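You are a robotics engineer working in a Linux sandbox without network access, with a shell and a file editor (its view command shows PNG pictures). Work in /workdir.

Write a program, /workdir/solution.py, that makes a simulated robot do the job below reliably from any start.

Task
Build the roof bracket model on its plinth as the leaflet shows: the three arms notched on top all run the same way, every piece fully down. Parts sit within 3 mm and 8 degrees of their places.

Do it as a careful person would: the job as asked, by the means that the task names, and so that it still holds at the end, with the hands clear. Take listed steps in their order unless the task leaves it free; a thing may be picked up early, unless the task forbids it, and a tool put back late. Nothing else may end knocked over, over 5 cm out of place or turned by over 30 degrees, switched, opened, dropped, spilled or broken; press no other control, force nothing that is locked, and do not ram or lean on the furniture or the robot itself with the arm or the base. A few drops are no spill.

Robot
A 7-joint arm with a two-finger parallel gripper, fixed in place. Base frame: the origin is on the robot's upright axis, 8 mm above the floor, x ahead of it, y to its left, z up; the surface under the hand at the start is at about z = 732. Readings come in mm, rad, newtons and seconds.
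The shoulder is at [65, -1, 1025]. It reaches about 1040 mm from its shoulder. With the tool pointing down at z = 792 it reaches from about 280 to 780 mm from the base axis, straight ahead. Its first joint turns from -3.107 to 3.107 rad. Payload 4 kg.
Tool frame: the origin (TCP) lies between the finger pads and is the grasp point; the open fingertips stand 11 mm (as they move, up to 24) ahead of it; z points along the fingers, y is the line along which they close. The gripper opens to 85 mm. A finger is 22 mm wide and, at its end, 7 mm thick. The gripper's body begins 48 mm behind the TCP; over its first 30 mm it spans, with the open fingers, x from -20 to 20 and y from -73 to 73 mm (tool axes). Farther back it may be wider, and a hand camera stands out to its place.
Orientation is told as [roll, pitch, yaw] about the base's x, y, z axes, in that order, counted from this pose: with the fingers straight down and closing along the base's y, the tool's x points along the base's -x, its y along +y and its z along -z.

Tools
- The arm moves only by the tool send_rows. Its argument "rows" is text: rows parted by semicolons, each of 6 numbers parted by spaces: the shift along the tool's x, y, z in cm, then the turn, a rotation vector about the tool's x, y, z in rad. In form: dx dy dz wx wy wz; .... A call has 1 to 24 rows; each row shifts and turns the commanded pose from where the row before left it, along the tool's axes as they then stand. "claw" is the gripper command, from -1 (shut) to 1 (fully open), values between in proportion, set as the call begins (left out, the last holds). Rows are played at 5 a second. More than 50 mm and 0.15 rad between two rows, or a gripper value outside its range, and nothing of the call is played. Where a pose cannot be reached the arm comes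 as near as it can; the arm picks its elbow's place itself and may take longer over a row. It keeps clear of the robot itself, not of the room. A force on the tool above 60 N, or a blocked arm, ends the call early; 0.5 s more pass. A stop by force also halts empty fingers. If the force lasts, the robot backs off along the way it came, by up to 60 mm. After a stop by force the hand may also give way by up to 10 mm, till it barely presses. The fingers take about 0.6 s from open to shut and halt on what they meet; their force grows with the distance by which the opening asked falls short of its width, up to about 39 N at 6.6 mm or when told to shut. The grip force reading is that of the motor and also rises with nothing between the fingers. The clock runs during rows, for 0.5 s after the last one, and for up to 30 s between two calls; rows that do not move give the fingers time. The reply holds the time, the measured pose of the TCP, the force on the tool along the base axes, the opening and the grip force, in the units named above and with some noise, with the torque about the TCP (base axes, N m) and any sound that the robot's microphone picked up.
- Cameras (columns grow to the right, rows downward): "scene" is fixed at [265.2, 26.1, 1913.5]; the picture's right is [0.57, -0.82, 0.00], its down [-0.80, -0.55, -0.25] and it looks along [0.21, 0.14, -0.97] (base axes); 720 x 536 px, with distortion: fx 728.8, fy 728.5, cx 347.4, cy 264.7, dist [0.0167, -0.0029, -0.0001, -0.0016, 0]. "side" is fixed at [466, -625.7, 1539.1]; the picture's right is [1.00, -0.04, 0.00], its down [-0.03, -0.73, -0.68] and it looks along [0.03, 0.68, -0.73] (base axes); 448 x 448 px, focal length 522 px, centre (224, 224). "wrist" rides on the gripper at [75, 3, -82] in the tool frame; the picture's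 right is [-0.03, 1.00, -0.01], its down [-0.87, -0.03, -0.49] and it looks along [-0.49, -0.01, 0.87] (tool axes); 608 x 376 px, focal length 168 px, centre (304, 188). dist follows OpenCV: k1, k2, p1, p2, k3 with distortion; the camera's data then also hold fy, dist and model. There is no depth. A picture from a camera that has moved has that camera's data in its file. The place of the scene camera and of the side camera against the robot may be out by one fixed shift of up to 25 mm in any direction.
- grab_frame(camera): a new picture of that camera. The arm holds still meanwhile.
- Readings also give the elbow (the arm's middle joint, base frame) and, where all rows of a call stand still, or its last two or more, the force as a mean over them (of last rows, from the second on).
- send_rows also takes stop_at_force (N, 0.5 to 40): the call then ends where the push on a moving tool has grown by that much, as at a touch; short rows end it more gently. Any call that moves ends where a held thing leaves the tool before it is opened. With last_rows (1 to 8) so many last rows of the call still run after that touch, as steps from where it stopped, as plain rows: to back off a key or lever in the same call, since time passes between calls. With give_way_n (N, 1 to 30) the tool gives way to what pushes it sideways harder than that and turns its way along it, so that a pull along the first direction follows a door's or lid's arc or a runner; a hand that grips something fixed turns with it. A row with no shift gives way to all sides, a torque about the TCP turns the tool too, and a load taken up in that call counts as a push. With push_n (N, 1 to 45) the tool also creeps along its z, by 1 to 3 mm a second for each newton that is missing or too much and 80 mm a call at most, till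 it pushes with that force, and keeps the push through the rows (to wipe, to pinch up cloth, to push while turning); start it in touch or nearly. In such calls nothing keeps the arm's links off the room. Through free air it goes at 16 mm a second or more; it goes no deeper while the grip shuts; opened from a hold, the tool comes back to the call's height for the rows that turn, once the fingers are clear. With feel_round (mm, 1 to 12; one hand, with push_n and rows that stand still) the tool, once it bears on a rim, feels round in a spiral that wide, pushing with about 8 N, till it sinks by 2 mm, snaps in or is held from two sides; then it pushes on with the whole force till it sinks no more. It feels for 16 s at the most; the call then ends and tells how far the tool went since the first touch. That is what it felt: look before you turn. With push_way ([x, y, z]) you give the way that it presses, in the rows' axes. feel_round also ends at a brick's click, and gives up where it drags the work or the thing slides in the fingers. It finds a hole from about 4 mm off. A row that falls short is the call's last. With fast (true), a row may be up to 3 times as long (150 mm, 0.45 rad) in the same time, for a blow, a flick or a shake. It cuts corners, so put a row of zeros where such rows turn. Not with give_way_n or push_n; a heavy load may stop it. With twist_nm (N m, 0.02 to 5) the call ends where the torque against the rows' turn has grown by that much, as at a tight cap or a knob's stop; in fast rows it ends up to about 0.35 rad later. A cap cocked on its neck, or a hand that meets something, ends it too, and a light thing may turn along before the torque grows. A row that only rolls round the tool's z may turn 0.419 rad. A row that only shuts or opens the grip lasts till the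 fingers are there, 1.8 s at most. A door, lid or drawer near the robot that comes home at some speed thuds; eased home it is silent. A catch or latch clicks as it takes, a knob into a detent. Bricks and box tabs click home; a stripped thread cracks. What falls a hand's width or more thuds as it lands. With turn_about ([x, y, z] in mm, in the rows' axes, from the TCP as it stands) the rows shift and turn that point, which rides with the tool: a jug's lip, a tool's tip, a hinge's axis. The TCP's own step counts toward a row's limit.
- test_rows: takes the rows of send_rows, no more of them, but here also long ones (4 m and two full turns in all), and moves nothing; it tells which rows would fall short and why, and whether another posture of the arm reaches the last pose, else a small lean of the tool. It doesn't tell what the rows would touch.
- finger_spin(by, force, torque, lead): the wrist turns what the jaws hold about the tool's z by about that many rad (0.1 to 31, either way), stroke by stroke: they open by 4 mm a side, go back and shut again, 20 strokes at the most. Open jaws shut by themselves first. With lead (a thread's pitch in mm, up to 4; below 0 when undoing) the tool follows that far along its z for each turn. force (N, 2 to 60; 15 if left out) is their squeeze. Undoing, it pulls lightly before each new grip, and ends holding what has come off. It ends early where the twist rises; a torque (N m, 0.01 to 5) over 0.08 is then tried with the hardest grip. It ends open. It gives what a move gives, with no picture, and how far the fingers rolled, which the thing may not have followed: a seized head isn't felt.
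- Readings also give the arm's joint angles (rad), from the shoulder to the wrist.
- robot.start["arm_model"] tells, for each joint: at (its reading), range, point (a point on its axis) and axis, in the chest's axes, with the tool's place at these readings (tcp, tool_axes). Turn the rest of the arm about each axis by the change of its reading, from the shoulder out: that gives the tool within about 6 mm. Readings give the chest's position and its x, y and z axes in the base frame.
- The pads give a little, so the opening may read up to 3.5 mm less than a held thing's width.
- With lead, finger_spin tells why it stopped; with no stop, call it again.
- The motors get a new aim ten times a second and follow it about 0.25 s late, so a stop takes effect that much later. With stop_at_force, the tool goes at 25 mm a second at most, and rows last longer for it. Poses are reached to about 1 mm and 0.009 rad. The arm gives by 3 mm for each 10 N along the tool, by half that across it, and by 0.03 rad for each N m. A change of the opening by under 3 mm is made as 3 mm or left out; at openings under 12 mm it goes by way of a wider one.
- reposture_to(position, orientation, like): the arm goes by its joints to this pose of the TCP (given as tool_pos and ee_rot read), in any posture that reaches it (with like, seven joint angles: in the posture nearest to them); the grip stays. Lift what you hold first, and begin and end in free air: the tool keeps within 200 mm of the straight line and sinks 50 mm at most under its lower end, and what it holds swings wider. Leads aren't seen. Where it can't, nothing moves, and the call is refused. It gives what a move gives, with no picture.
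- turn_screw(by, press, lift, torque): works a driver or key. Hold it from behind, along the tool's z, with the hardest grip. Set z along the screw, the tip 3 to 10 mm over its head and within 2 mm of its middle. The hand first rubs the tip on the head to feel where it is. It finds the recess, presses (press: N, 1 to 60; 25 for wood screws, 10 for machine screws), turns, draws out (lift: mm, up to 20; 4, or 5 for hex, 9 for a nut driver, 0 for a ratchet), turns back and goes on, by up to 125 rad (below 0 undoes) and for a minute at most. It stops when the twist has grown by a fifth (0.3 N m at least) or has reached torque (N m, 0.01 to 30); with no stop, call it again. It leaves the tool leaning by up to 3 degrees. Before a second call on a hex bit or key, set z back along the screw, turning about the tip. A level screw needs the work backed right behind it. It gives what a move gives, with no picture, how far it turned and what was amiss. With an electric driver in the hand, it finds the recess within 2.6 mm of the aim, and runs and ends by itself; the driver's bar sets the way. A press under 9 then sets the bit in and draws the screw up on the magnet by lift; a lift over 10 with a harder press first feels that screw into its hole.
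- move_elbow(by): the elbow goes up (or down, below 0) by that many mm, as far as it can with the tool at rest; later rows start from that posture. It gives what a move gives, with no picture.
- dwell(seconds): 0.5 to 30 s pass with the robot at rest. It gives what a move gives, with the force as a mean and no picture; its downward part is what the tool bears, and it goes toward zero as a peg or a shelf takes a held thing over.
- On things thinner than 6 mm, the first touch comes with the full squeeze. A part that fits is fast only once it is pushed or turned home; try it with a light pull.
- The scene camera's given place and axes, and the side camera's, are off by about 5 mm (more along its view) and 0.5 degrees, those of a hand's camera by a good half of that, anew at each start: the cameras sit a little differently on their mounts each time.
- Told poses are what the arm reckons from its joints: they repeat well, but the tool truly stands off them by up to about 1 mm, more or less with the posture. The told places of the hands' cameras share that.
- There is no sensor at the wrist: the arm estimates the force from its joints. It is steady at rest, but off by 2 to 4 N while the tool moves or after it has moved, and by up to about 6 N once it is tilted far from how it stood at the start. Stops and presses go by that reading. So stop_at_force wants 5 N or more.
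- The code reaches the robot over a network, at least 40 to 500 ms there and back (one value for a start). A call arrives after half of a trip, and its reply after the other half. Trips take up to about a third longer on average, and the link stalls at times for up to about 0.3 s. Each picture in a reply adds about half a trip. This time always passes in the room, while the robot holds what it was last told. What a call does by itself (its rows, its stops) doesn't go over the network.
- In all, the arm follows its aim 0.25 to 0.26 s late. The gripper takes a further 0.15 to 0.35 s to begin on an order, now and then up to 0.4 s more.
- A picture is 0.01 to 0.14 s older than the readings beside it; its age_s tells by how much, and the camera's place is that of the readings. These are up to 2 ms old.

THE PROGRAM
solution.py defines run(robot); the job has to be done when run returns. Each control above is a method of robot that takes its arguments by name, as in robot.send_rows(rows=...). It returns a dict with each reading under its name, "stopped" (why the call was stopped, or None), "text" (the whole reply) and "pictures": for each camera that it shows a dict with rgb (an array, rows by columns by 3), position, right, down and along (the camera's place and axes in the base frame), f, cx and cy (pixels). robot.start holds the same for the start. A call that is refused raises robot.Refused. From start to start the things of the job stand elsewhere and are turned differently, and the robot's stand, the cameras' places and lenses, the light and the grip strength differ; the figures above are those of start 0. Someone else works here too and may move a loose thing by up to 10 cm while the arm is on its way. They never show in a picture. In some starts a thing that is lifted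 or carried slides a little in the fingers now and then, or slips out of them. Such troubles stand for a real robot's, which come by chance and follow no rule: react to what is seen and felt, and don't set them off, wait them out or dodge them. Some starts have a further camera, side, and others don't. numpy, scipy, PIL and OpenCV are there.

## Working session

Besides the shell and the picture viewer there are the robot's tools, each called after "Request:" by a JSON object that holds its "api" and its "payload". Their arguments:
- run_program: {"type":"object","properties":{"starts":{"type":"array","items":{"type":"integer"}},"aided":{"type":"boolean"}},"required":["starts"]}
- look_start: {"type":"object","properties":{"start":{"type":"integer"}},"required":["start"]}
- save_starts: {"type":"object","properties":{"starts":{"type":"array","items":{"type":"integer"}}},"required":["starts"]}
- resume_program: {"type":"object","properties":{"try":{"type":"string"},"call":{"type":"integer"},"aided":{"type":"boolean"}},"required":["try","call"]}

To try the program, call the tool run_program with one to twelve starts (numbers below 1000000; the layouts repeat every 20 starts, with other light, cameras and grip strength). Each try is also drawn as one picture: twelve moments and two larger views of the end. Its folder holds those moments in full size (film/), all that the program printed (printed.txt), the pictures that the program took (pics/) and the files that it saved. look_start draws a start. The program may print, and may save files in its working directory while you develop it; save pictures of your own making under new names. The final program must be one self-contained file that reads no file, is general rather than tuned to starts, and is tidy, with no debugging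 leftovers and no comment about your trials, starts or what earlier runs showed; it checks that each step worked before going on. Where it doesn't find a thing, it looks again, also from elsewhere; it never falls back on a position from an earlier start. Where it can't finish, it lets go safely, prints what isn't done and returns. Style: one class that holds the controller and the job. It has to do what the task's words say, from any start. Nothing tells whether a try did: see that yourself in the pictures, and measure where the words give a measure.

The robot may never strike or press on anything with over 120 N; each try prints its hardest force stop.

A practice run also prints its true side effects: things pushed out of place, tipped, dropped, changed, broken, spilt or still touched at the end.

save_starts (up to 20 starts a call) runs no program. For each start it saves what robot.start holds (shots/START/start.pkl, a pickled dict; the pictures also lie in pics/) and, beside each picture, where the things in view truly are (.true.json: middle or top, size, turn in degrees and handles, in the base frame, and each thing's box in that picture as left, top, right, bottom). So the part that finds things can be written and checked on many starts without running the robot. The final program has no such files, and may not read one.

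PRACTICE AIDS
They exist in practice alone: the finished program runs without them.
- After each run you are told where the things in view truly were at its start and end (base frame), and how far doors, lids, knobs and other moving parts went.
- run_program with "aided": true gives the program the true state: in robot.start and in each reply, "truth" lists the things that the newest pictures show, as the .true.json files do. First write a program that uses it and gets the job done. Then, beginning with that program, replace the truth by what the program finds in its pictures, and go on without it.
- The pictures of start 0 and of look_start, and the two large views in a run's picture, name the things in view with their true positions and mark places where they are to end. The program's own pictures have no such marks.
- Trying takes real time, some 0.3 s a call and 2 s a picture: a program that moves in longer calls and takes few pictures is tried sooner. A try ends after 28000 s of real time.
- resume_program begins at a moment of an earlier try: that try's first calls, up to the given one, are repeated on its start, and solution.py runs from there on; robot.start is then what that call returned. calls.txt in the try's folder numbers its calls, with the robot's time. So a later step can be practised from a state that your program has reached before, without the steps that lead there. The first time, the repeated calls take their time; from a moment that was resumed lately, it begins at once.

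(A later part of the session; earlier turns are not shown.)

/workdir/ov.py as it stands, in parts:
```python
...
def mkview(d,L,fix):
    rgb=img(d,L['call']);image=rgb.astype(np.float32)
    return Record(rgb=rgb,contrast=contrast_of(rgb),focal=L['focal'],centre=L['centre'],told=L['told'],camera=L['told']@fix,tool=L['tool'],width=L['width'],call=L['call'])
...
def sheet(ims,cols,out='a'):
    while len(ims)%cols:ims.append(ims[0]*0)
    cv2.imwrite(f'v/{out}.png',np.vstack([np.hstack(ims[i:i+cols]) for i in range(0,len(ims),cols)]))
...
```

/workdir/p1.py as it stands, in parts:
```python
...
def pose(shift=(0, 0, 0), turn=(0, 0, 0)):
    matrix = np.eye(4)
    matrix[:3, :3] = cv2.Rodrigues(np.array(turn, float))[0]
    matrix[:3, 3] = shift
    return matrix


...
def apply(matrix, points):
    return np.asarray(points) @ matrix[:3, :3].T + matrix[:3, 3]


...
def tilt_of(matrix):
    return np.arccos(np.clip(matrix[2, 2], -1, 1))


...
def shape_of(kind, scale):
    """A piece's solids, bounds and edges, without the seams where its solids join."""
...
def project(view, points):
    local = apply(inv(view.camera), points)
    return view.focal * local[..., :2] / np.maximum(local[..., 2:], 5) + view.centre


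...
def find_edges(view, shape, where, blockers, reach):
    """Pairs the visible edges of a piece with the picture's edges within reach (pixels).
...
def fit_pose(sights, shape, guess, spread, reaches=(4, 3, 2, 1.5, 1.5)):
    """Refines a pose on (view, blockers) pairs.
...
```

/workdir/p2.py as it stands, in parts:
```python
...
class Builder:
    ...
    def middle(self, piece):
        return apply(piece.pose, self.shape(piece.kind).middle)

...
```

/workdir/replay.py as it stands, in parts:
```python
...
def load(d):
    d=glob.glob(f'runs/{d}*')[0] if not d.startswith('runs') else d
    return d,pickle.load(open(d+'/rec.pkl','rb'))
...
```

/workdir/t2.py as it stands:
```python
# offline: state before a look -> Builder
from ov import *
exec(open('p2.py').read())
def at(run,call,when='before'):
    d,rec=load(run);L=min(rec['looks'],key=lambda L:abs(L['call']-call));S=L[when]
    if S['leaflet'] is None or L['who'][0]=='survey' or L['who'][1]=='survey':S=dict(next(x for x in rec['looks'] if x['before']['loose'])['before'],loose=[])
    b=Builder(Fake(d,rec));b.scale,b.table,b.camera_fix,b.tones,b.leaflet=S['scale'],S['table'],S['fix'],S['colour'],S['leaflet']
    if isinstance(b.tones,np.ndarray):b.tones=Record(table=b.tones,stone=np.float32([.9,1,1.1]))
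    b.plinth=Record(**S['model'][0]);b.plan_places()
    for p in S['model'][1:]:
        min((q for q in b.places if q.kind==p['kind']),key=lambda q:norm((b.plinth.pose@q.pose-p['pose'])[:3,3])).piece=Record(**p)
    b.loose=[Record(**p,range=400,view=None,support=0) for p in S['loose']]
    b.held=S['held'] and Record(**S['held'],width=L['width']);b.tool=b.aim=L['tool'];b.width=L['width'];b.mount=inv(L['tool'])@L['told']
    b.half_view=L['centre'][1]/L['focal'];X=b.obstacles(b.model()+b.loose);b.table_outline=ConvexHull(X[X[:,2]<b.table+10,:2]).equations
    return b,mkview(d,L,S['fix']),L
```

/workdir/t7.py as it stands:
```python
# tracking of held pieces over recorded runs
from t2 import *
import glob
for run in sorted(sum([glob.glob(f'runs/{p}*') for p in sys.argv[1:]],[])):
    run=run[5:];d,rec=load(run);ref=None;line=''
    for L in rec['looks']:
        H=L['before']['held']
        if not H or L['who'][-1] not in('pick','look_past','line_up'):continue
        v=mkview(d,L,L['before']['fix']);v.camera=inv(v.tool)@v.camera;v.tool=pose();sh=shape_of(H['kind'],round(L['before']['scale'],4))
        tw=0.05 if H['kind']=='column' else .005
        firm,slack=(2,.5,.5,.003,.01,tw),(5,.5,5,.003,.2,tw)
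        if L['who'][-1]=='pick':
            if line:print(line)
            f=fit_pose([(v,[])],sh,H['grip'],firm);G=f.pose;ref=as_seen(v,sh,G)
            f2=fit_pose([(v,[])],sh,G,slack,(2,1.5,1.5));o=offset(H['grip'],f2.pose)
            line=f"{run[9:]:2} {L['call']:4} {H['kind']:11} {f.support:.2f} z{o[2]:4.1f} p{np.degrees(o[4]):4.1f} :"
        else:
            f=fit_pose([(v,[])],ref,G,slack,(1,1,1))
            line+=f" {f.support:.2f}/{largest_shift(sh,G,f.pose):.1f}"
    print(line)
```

```bash
cd /workdir && python3 t7.py 020 > /tmp/t7.txt; grep -v "block\|column\|cap " /tmp/t7.txt | sort -k3,4 -s | cut -c1-170; grep "block\|column\|cap " /tmp/t7.txt | awk '{bad=0; for(i=1;i<=NF;i++) if(split($i,a,"/")==2 && (a[1]<0.74||a[2]>0.9)) bad=1; if(bad) print; else n++} END {print n, "good"}' | cut -c1-170
```

```text
10  517 lower beam  0.86 z 0.2 p 0.0 : 0.82/0.3 0.83/0.3 0.79/0.3
11  524 lower beam  0.86 z-0.1 p 0.3 : 0.93/0.2 0.93/0.2 0.92/0.5
3   452 lower beam  0.79 z-0.1 p 0.0 : 0.82/0.4 0.81/0.8 0.72/0.6
5   484 lower beam  0.91 z 0.1 p 0.4 : 0.91/1.5 0.93/0.2 0.88/0.3
6   511 lower beam  0.89 z 0.2 p 0.6 : 0.92/0.3 0.93/0.8 0.87/0.8
7   600 lower beam  0.83 z-0.1 p 0.3 :
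7   625 lower beam  0.72 z-0.1 p 0.2 :
7   657 lower beam  0.89 z-0.3 p 0.1 :
7   689 lower beam  0.87 z-0.2 p 0.0 :
7   712 lower beam  0.89 z 0.1 p 0.4 : 0.91/7.2 0.92/7.2 0.89/6.0 0.73/2.8
8   460 lower beam  0.85 z-2.1 p 0.1 :
8   479 lower beam  0.88 z 0.3 p 0.8 : 0.90/0.6 0.92/0.5 0.91/0.4
9   554 lower beam  0.81 z 0.3 p-0.2 :
9   573 lower beam  0.90 z-0.4 p-1.1 : 0.87/5.9 0.83/5.4 0.75/1.8
10  295 lower long  0.85 z 0.6 p-0.3 : 0.91/0.2 0.92/0.1 0.93/0.2
11  332 lower long  0.90 z-0.0 p 0.6 : 0.95/0.2 0.93/0.2 0.91/0.3
3   272 lower long  0.77 z 0.5 p 0.4 : 0.81/0.9 0.79/0.7 0.82/0.5
5    51 lower long  0.86 z-0.4 p 0.0 :
5   293 lower long  0.73 z-0.2 p 0.3 : 0.90/0.3 0.91/0.5 0.88/0.4
6   305 lower long  0.85 z-0.2 p 0.1 : 0.91/0.1 0.92/0.1 0.90/0.2
7   293 lower long  0.71 z 0.5 p 0.5 : 0.94/0.2 0.92/0.1 0.91/0.3
8   273 lower long  0.81 z-1.2 p 0.0 : 0.90/0.1 0.92/0.2 0.90/0.1
9   292 lower long  0.65 z 1.5 p 1.0 : 0.72/0.3 0.82/0.5 0.78/0.6
10  102 lower short 0.79 z 0.3 p 0.1 : 0.81/0.2 0.84/0.5 0.84/0.6
11  126 lower short 0.84 z 0.6 p 0.2 : 0.91/0.1 0.93/0.2 0.92/0.1
3   102 lower short 0.85 z-0.4 p-0.2 : 0.79/0.9 0.82/0.7 0.80/0.9
5   124 lower short 0.90 z-0.5 p 0.1 : 0.91/0.1 0.91/0.3 0.89/0.3
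6   109 lower short 0.91 z-0.2 p 0.2 : 0.95/0.1 0.93/0.1 0.92/0.3
7   114 lower short 0.88 z-0.3 p 0.3 : 0.93/0.2 0.95/0.1 0.92/0.1
8   102 lower short 0.87 z-1.1 p 0.3 : 0.89/0.2 0.91/0.2 0.88/0.1
9   107 lower short 0.88 z 0.3 p-0.6 : 0.94/1.4 0.95/1.2 0.90/1.3
10  549 upper beam  0.90 z 1.9 p-0.4 :
10  568 upper beam  0.96 z 0.9 p 0.3 : 0.82/0.3 0.84/0.3 0.92/0.4 0.83/0.2 0.83/0.7 0.93/0.9 0.81/0.3
11  551 upper beam  0.95 z-1.1 p-0.4 : 0.95/0.2 0.94/0.7 0.90/0.9
3   480 upper beam  0.79 z-0.5 p-0.1 : 0.84/0.7 0.82/0.5 0.82/1.0 0.86/0.9 0.84/0.5 0.84/1.1 0.84/0.7 0.38/6.6 0.69/5.9 0.56/6.0 0.68/6.2 0.47/6.0 0.43/7.9 0.37/14.4 0.51
5   511 upper beam  0.91 z-2.6 p-0.8 : 0.91/3.5 0.92/2.7 0.90/1.9
6   540 upper beam  0.77 z-0.1 p-0.5 :
6   559 upper beam  0.91 z-2.0 p-0.8 : 0.90/8.8 0.90/9.1 0.92/9.5 0.90/9.0 0.93/9.5 0.89/9.3
7   743 upper beam  0.94 z-0.7 p 0.1 : 0.94/0.2 0.93/0.1 0.88/0.6
8   506 upper beam  0.90 z-1.1 p 0.1 : 0.92/0.4 0.92/0.6 0.90/0.3 0.74/3.1 0.90/3.2
9   601 upper beam  0.93 z-0.6 p-1.7 : 0.82/1.3 0.85/1.5 0.87/2.6
10  322 upper long  0.84 z-1.8 p-1.4 : 0.69/5.0 0.83/4.4 0.87/3.8
11   53 upper long  0.89 z 0.3 p-0.2 :
11  360 upper long  0.77 z-0.5 p-0.6 : 0.88/0.6 0.85/0.8 0.85/2.1
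3   299 upper long  0.91 z-0.7 p-0.4 : 0.82/3.0 0.90/2.9 0.89/2.8
5   320 upper long  0.87 z-1.1 p-0.1 : 0.86/0.8 0.81/0.5 0.84/0.2
6   332 upper long  0.92 z-0.4 p-0.1 : 0.91/0.3 0.89/0.5 0.83/0.5
7   320 upper long  0.79 z-1.2 p 0.0 : 0.69/6.5 0.68/6.5 0.78/5.4 0.79/5.7 0.67/5.9 0.63/5.8
8   300 upper long  0.92 z-1.2 p 0.5 : 0.79/0.6 0.90/1.1 0.93/0.9
9   320 upper long  0.80 z 1.4 p-0.3 : 0.81/3.0 0.80/10.6 0.81/6.4
10  129 upper short 0.91 z 0.2 p 0.9 :
10  148 upper short 0.92 z 0.3 p 0.1 : 0.93/0.1 0.95/0.1 0.91/0.1
11  153 upper short 0.96 z 0.2 p 0.5 : 0.95/0.1 0.93/0.1 0.92/0.2
3   129 upper short 0.90 z-0.3 p-0.7 : 0.89/0.5 0.89/0.4 0.84/0.7
5   151 upper short 0.94 z-0.4 p 0.2 : 0.91/0.2 0.93/0.4 0.91/0.3
6   136 upper short 0.96 z-0.2 p 0.3 : 0.95/0.4 0.94/0.4 0.93/0.2
7   141 upper short 0.91 z-0.5 p 0.7 : 0.95/0.4 0.94/0.5 0.92/0.3
8   129 upper short 0.94 z-0.6 p 0.6 : 0.93/0.4 0.92/0.5 0.91/0.2
9   134 upper short 0.92 z 0.7 p-0.9 : 0.89/0.6 0.88/0.2 0.86/0.4
10  236 block       0.75 z 0.4 p 0.3 : 0.82/0.9 0.81/1.3 0.77/1.1
10  349 block       0.72 z 0.2 p-0.3 : 0.86/0.2 0.83/1.0 0.80/0.3
10  377 block       0.80 z 0.3 p-0.0 : 0.59/0.8 0.88/0.4 0.88/0.3 0.77/0.5 0.87/0.5 0.88/0.3 0.80/0.5
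11  387 block       0.78 z 0.7 p-0.2 : 0.81/1.1 0.84/0.5 0.88/0.3
3    48 column      0.78 z-0.9 p 0.1 : 0.88/0.2 0.83/0.5 0.80/1.1
3   156 block       0.71 z-0.1 p 0.6 : 0.77/0.4 0.61/0.9 0.61/1.4
3   184 block       0.44 z-0.2 p 0.9 : 0.70/2.1 0.74/1.7 0.63/1.4
3   210 block       0.75 z-0.0 p 0.1 : 0.81/0.9 0.86/1.4 0.84/1.9
3   327 block       0.79 z 0.2 p-0.0 : 0.67/0.9 0.70/1.7 0.63/0.9 0.69/1.7 0.71/1.4 0.63/1.2
3   366 block       0.76 z-0.8 p-0.4 : 0.80/0.8 0.83/1.0 0.54/0.3
3   392 block       0.60 z-0.6 p 1.2 : 0.69/0.4 0.69/0.6 0.73/1.9
5   454 block       0.83 z-0.6 p-0.8 : 0.91/0.8 0.89/0.8 0.91/1.0
7    52 column      0.91 z-0.5 p-0.0 : 0.86/1.6 0.71/1.8 0.60/1.8
8   241 block       0.76 z-0.7 p 0.3 : 0.73/0.5 0.71/0.3 0.76/0.6
8   360 block       0.74 z 0.2 p 0.5 : 0.82/0.9 0.71/0.5 0.74/0.6
9   161 block       0.83 z 0.5 p-0.6 : 0.82/0.2 0.87/0.8 0.61/0.8
9   191 block       0.69 z-0.1 p 2.0 : 0.67/1.2 0.64/1.6 0.59/1.5
9   225 block       0.77 z 0.6 p-0.6 : 0.80/1.2 0.81/1.7 0.81/1.7
9   255 block       0.80 z-0.1 p-0.1 : 0.68/2.0 0.70/2.2 0.79/0.7
9   347 block       0.49 z 0.1 p 1.0 : 0.66/2.1 0.62/1.9 0.67/2.4
9   379 block       0.81 z 1.5 p-0.6 : 0.79/1.3 0.76/0.8 0.62/0.9 0.76/0.8 0.77/0.9 0.52/0.9
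9   420 block       0.85 z 0.5 p-0.9 : 0.84/1.6 0.82/1.7 0.79/1.3
9   460 block       0.77 z 0.7 p 0.6 : 0.53/0.8 0.52/0.2 0.58/1.4 0.71/1.8 0.48/0.8 0.54/1.5 0.57/1.5 0.72/2.0 0.53/2.1
9   510 block       0.75 z 0.6 p 1.0 : 0.50/1.1 0.72/2.9 0.78/1.8 0.51/1.0 0.67/2.9 0.76/1.7
65 good
```

```bash
cd /workdir && cat > t8.py <<'E'
# python3 t8.py scale x0,y0,x1,y1 run:call ... : reference edges drawn on the following held views
from t2 import *
sc=int(sys.argv[1]);c=[int(x) for x in sys.argv[2].split(',')];ims=[]
for a in sys.argv[3:]:
    run,call=a.split(':');d,rec=load(run);Ls=[L for L in rec['looks'] if L['call']>=int(call)][:4]
    for i,L in enumerate(Ls):
        H=L['before']['held'];v=mkview(d,L,L['before']['fix']);T=v.tool;v.camera=inv(v.tool)@v.camera;v.tool=pose();sh=shape_of(H['kind'],round(L['before']['scale'],4))
        if i==0:
            G=fit_pose([(v,[])],sh,H['grip'],(2,.5,.5,.003,.01,.005)).pose;e=find_edges(v,sh,G,[],2);k=e.weight>.9*e.share
            px=project(v,(e.spots+e.slopes*(e.miss/(e.slopes**2).sum(1))[:,None])[k])
        m=apply(T@G,sh.middle);t=min(L['truth'],key=lambda t:norm(t['centre']-m));print(run,L['call'],apply(inv(T@G),t['centre']).round(1)-sh.middle.round(1),t['tilt'],round(np.degrees(tilt_of(T@G)),1),v.width)
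        im=cv2.resize(v.rgb[...,::-1],None,fx=sc,fy=sc,interpolation=cv2.INTER_CUBIC);u=((px+.5)*sc-.5).round().astype(int);im[u[:,1],u[:,0]]=(255,0,255);im[u[:,1],u[:,0]+1]=(255,0,255)
        ims.append(im[c[1]*sc:c[3]*sc,c[0]*sc:c[2]*sc])
sheet(ims,4 if c[3]-c[1]<150 else 8)
E
python3 t8.py 6 270,180,350,250 020_start9:460 020_start9:510; cp v/a.png v/b.png; python3 t8.py 3 270,40,355,340 020_start9:320 020_start10:322
```

```text
020_start9 460 [ 0.2 -0.8  0. ] 0 0.1 31.6
020_start9 463 [-0.1  0.5  0.2] 0 0.1 31.2
020_start9 465 [-0.3  1.  -0.4] 4 3.5 31.2
020_start9 467 [-0.1  0.4 -0.4] 4 3.5 31.2
020_start9 510 [ 0.  -0.5 -0.2] 0 0.3 31.6
020_start9 513 [0.4 0.  0. ] 1 0.2 31.6
020_start9 515 [-0.8 -0.  -0.2] 1 0.2 31.6
020_start9 519 [-0.3 -0.3  0.4] 1 0.2 31.6
020_start9 320 [-1.6 -0.4 -0.5] 0 0.4 19.6
020_start9 322 [-1.1 -0.5  0.1] 0 0.2 19.6
020_start9 324 [-0.4 -0.6 -0.3] 0 0.1 19.6
020_start9 328 [-0.7 -0.5  0.3] 1 0.7 19.6
020_start10 322 [-0.3  0.3  0. ] 0 0.4 20.8
020_start10 324 [ 0.5 -0.2 -0.4] 0 0.4 20.8
020_start10 326 [ 0.5 -0.4  0. ] 0 0.4 20.8
020_start10 330 [ 0.   0.2 -0.2] 1 0.5 20.8
```

View /workdir/v/b.png

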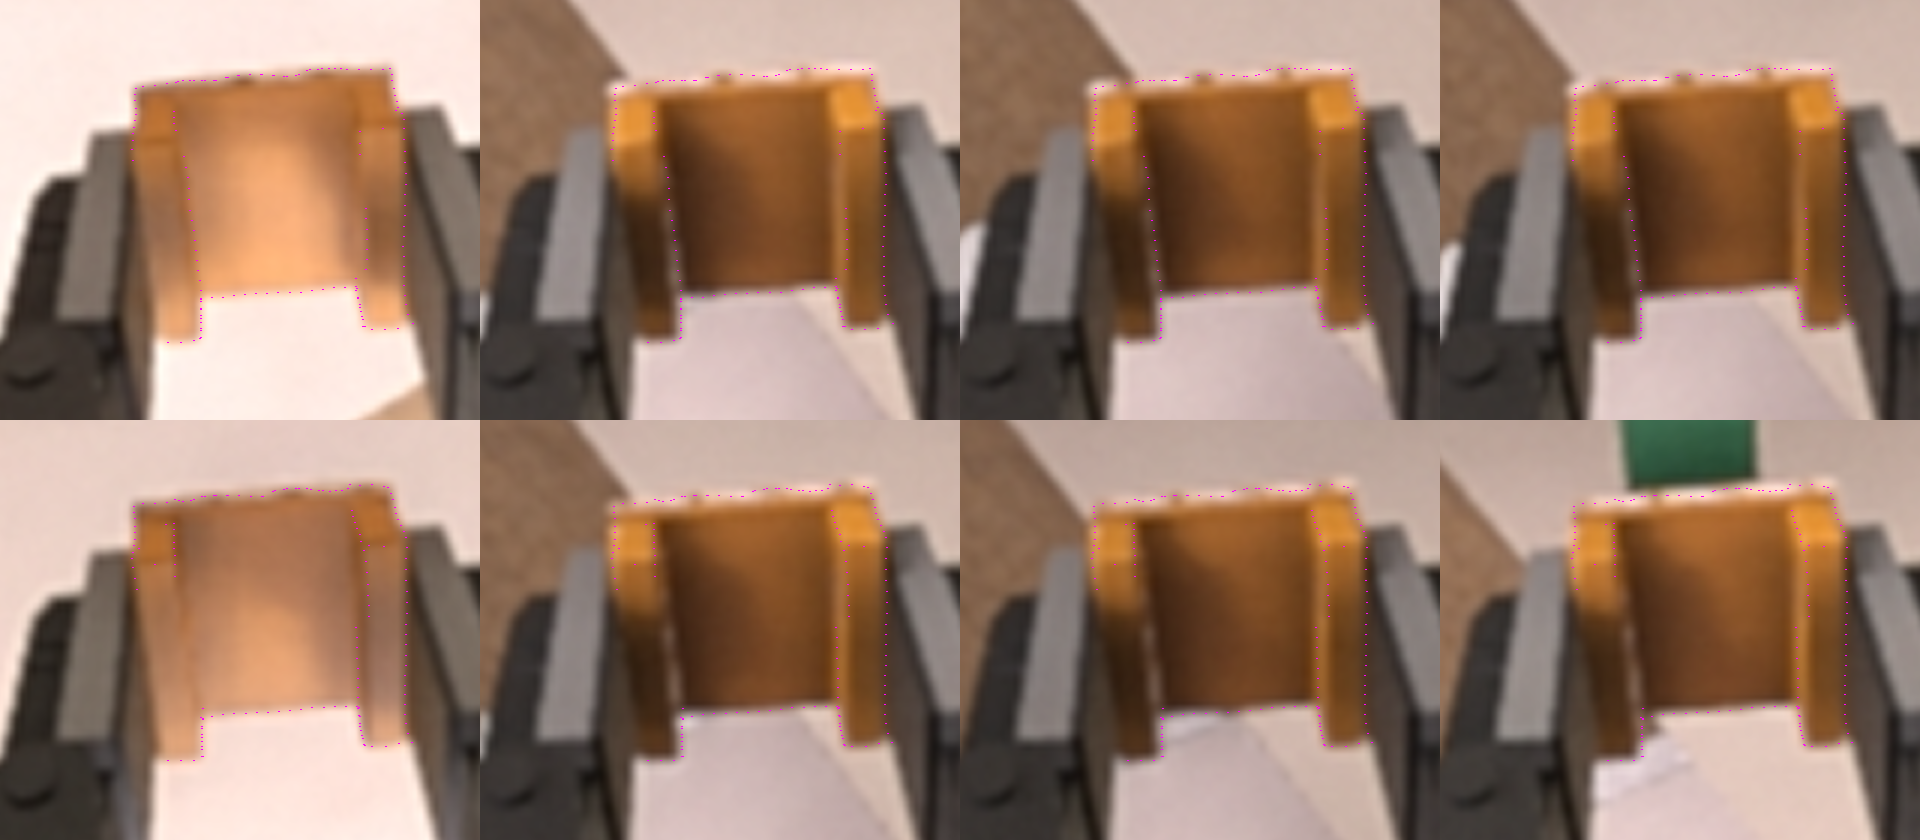

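View /workdir/v/a.png

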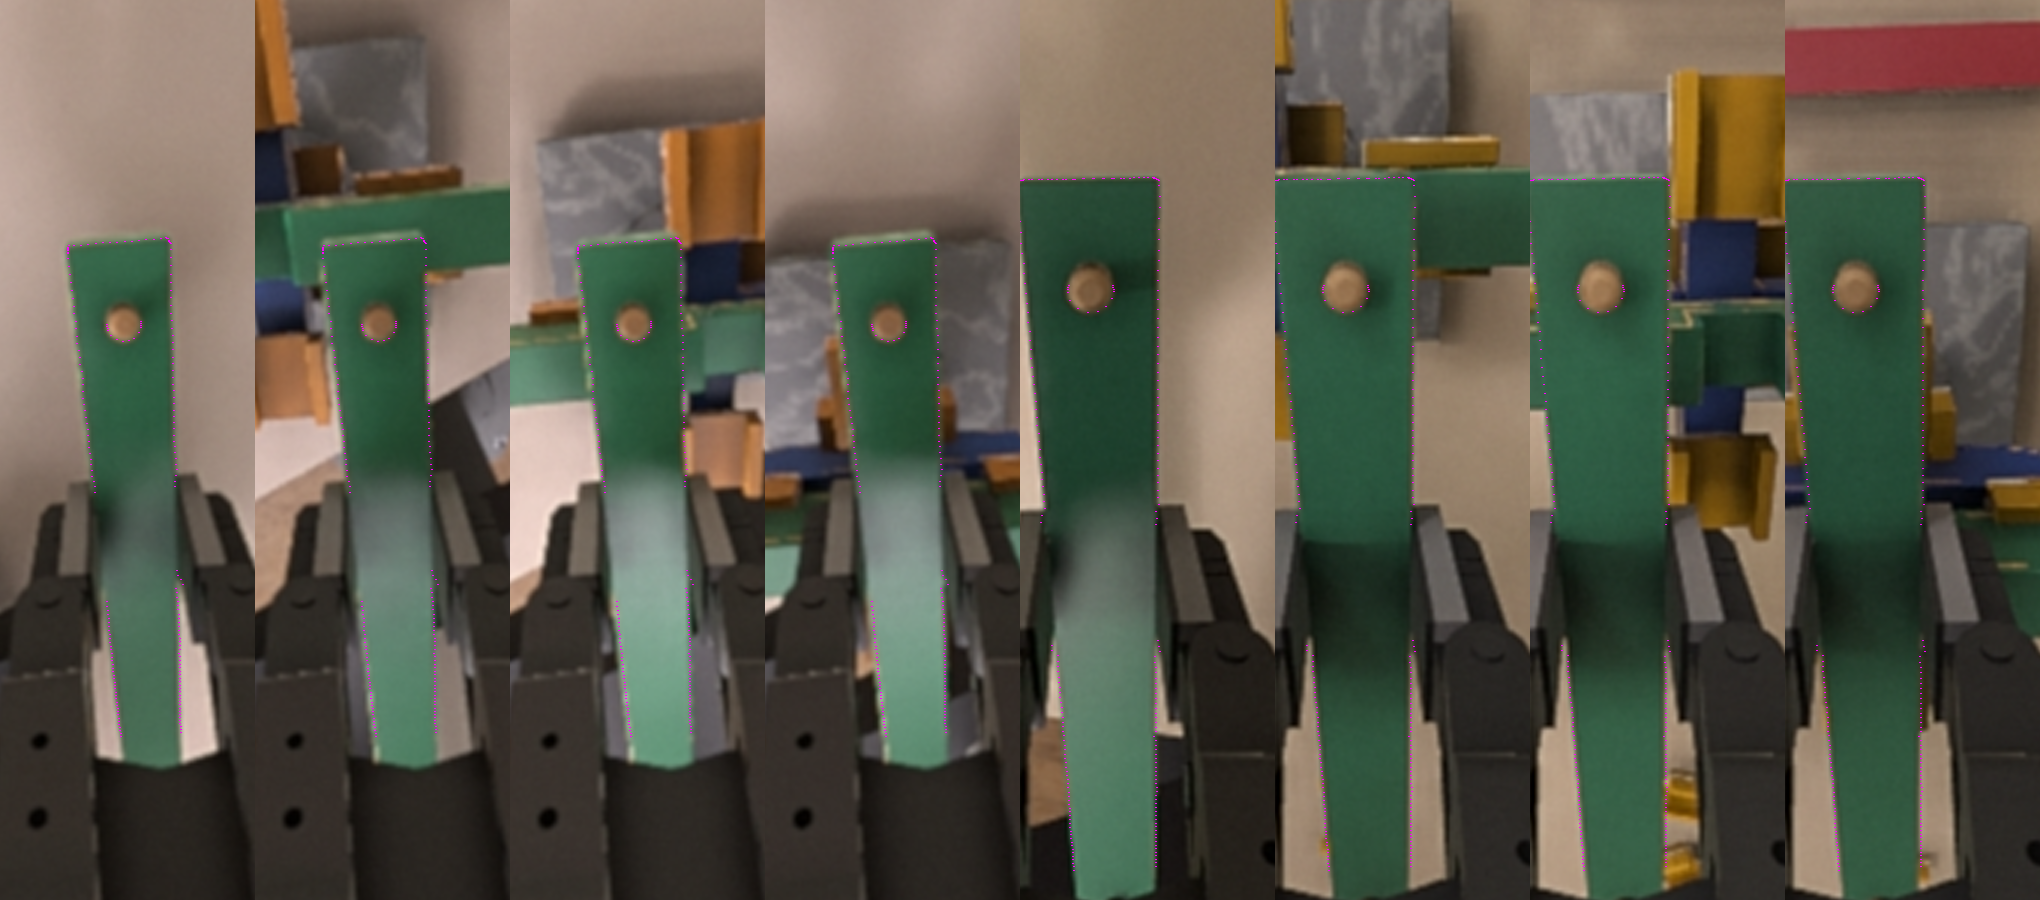

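```bash
cd /workdir && cat > t9.py <<'E'
# real slides from truth
from ov import *
import glob
Z=np.diag([-1.0,1,-1,1])
def toolof(r):return pose(r['tool_pos'],Rotation.from_euler('xyz',r['ee_rot']).as_rotvec())@Z
for run in sorted(sum([glob.glob(f'runs/{p}*') for p in sys.argv[1:]],[])):
    run=run[5:];d,rec=load(run);ref=None
    for i,(n,k,r) in enumerate(rec['calls'],1):
        if isinstance(r,str) or 'tool_pos' not in r or not r.get('truth'):continue
        T=toolof(r);t=min(r['truth'],key=lambda t:norm(t['centre']-apply(T,(0,0,22)))-25*('roof' in t['name'] or 'arm' in t['name']));p=apply(inv(T),t['centre'])
        if 'claw' in k:
            ref=(p,t['name'],T,t['tilt']) if r['grasp_force']>8 and r['grip_width']>15 and abs(p[1])<3 and norm(p)<70 else None;last=p;lt=0;continue
        if ref and r['grip_width']>15 and t['name']==ref[1] and abs(p[1])<3:
            tilt=np.degrees(tilt_of(T@inv(ref[2])));dt=abs(t['tilt']-tilt) if ref[3]<2 else 0
            if norm((p-last)[::2])>1.7 or abs(dt-lt)>1.4:
                print(run,i,t['name'][:12],'p',ref[0].round(0),'d',(p-ref[0]).round(1),'tilt',t['tilt'],'hand',round(tilt,1),'STOP' if r['stopped'] else '',r['grip_width'],r['grasp_force'],len(k['rows'].split(';')));last=p;lt=dt
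E
python3 t9.py 012 013 015 016 020 | grep -v STOP
```

```text
015_start4 74 large cap bl p [-0. -0. 11.] d [-0.5 -0.2  3.3] tilt 0 hand 0.2  51.2 26.8 15
016_start1 302 lower long a p [-27.  -0.  23.] d [ 0.3 -0.2  3.1] tilt 4 hand 0.3  20.5 30.4 21
016_start1 369 small bearin p [-1. -0. 20.] d [0.3 0.6 2.3] tilt 0 hand 0.2  32.5 30.8 17
016_start1 454 small bearin p [ 0. -0. 22.] d [-0.2 -0.6 -1.7] tilt 2 hand 1.9  32.8 30.2 24
016_start1 455 small bearin p [ 0. -0. 22.] d [-0.1  0.1 -1.8] tilt 3 hand 0.2  32.8 30.5 5
016_start4 87 large cap bl p [-5. -0. 12.] d [ 0.7 -0.3 19.2] tilt 8 hand 0.5  51.2 26.0 19
016_start4 93 large cap bl p [-5. -0. 12.] d [ 2.2 -0.2 18.4] tilt 9 hand 0.6  51.2 26.5 11
016_start4 242 small bearin p [-0.  1. 18.] d [ 1.  -1.1 -2.5] tilt 0 hand 0.3  30.1 26.0 24
016_start4 366 small bearin p [-0.  1. 18.] d [-0.9 -0.4 -3.3] tilt 1 hand 0.2  30.1 26.1 22
020_start11 343 lower long a p [-26.   0.  23.] d [-1.1 -0.  -1.3] tilt 1 hand 0.4  20.4 40.8 2
020_start11 403 small bearin p [ 1.  1. 20.] d [-1.5 -0.2  0.9] tilt 0 hand 0.1  32.4 40.0 5
020_start5 305 lower long a p [-27.  -0.  24.] d [ 1.7 -0.5 -0.5] tilt 0 hand 0.5  20.0 20.6 9
020_start5 455 small bearin p [ 1. -1. 20.] d [-1.6  0.7  0.7] tilt 0 hand 0.3  31.9 20.5 20
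020_start7 65 model column p [-0. -0. 11.] d [0.8 0.1 0.6] tilt 2 hand 0.0  46.4 18.1 3
020_start7 212 small bearin p [-1. -0. 18.] d [0.  0.3 3.5] tilt 1 hand 0.2  34.0 18.9 5
020_start7 321 upper long a p [-28.  -0.  22.] d [0.5 0.4 1.6] tilt 4 hand 1.5  21.2 18.6 13
020_start7 335 upper long a p [-28.  -0.  22.] d [-0.1  0.2 -2. ] tilt 0 hand 2.9  21.2 18.7 6
020_start7 445 small bearin p [-4. -0. 15.] d [-2.9  0.7 -0.1] tilt 1 hand 90.4  34.0 18.1 14
020_start7 658 lower roof b p [-27.   0.  27.] d [-0.5 -0.6  3.2] tilt 49 hand 41.3  29.6 19.0 16
020_start7 713 lower roof b p [-36.  -1.  25.] d [0.4 1.  2.3] tilt 1 hand 0.8  21.2 18.3 16
020_start7 715 lower roof b p [-36.  -1.  25.] d [-0.1  0.5  2.4] tilt 1 hand 2.9  21.2 18.7 2
020_start9 574 lower roof b p [-35.  -1.  26.] d [1.7 1.4 0.9] tilt 0 hand 0.3  19.6 22.3 24
```

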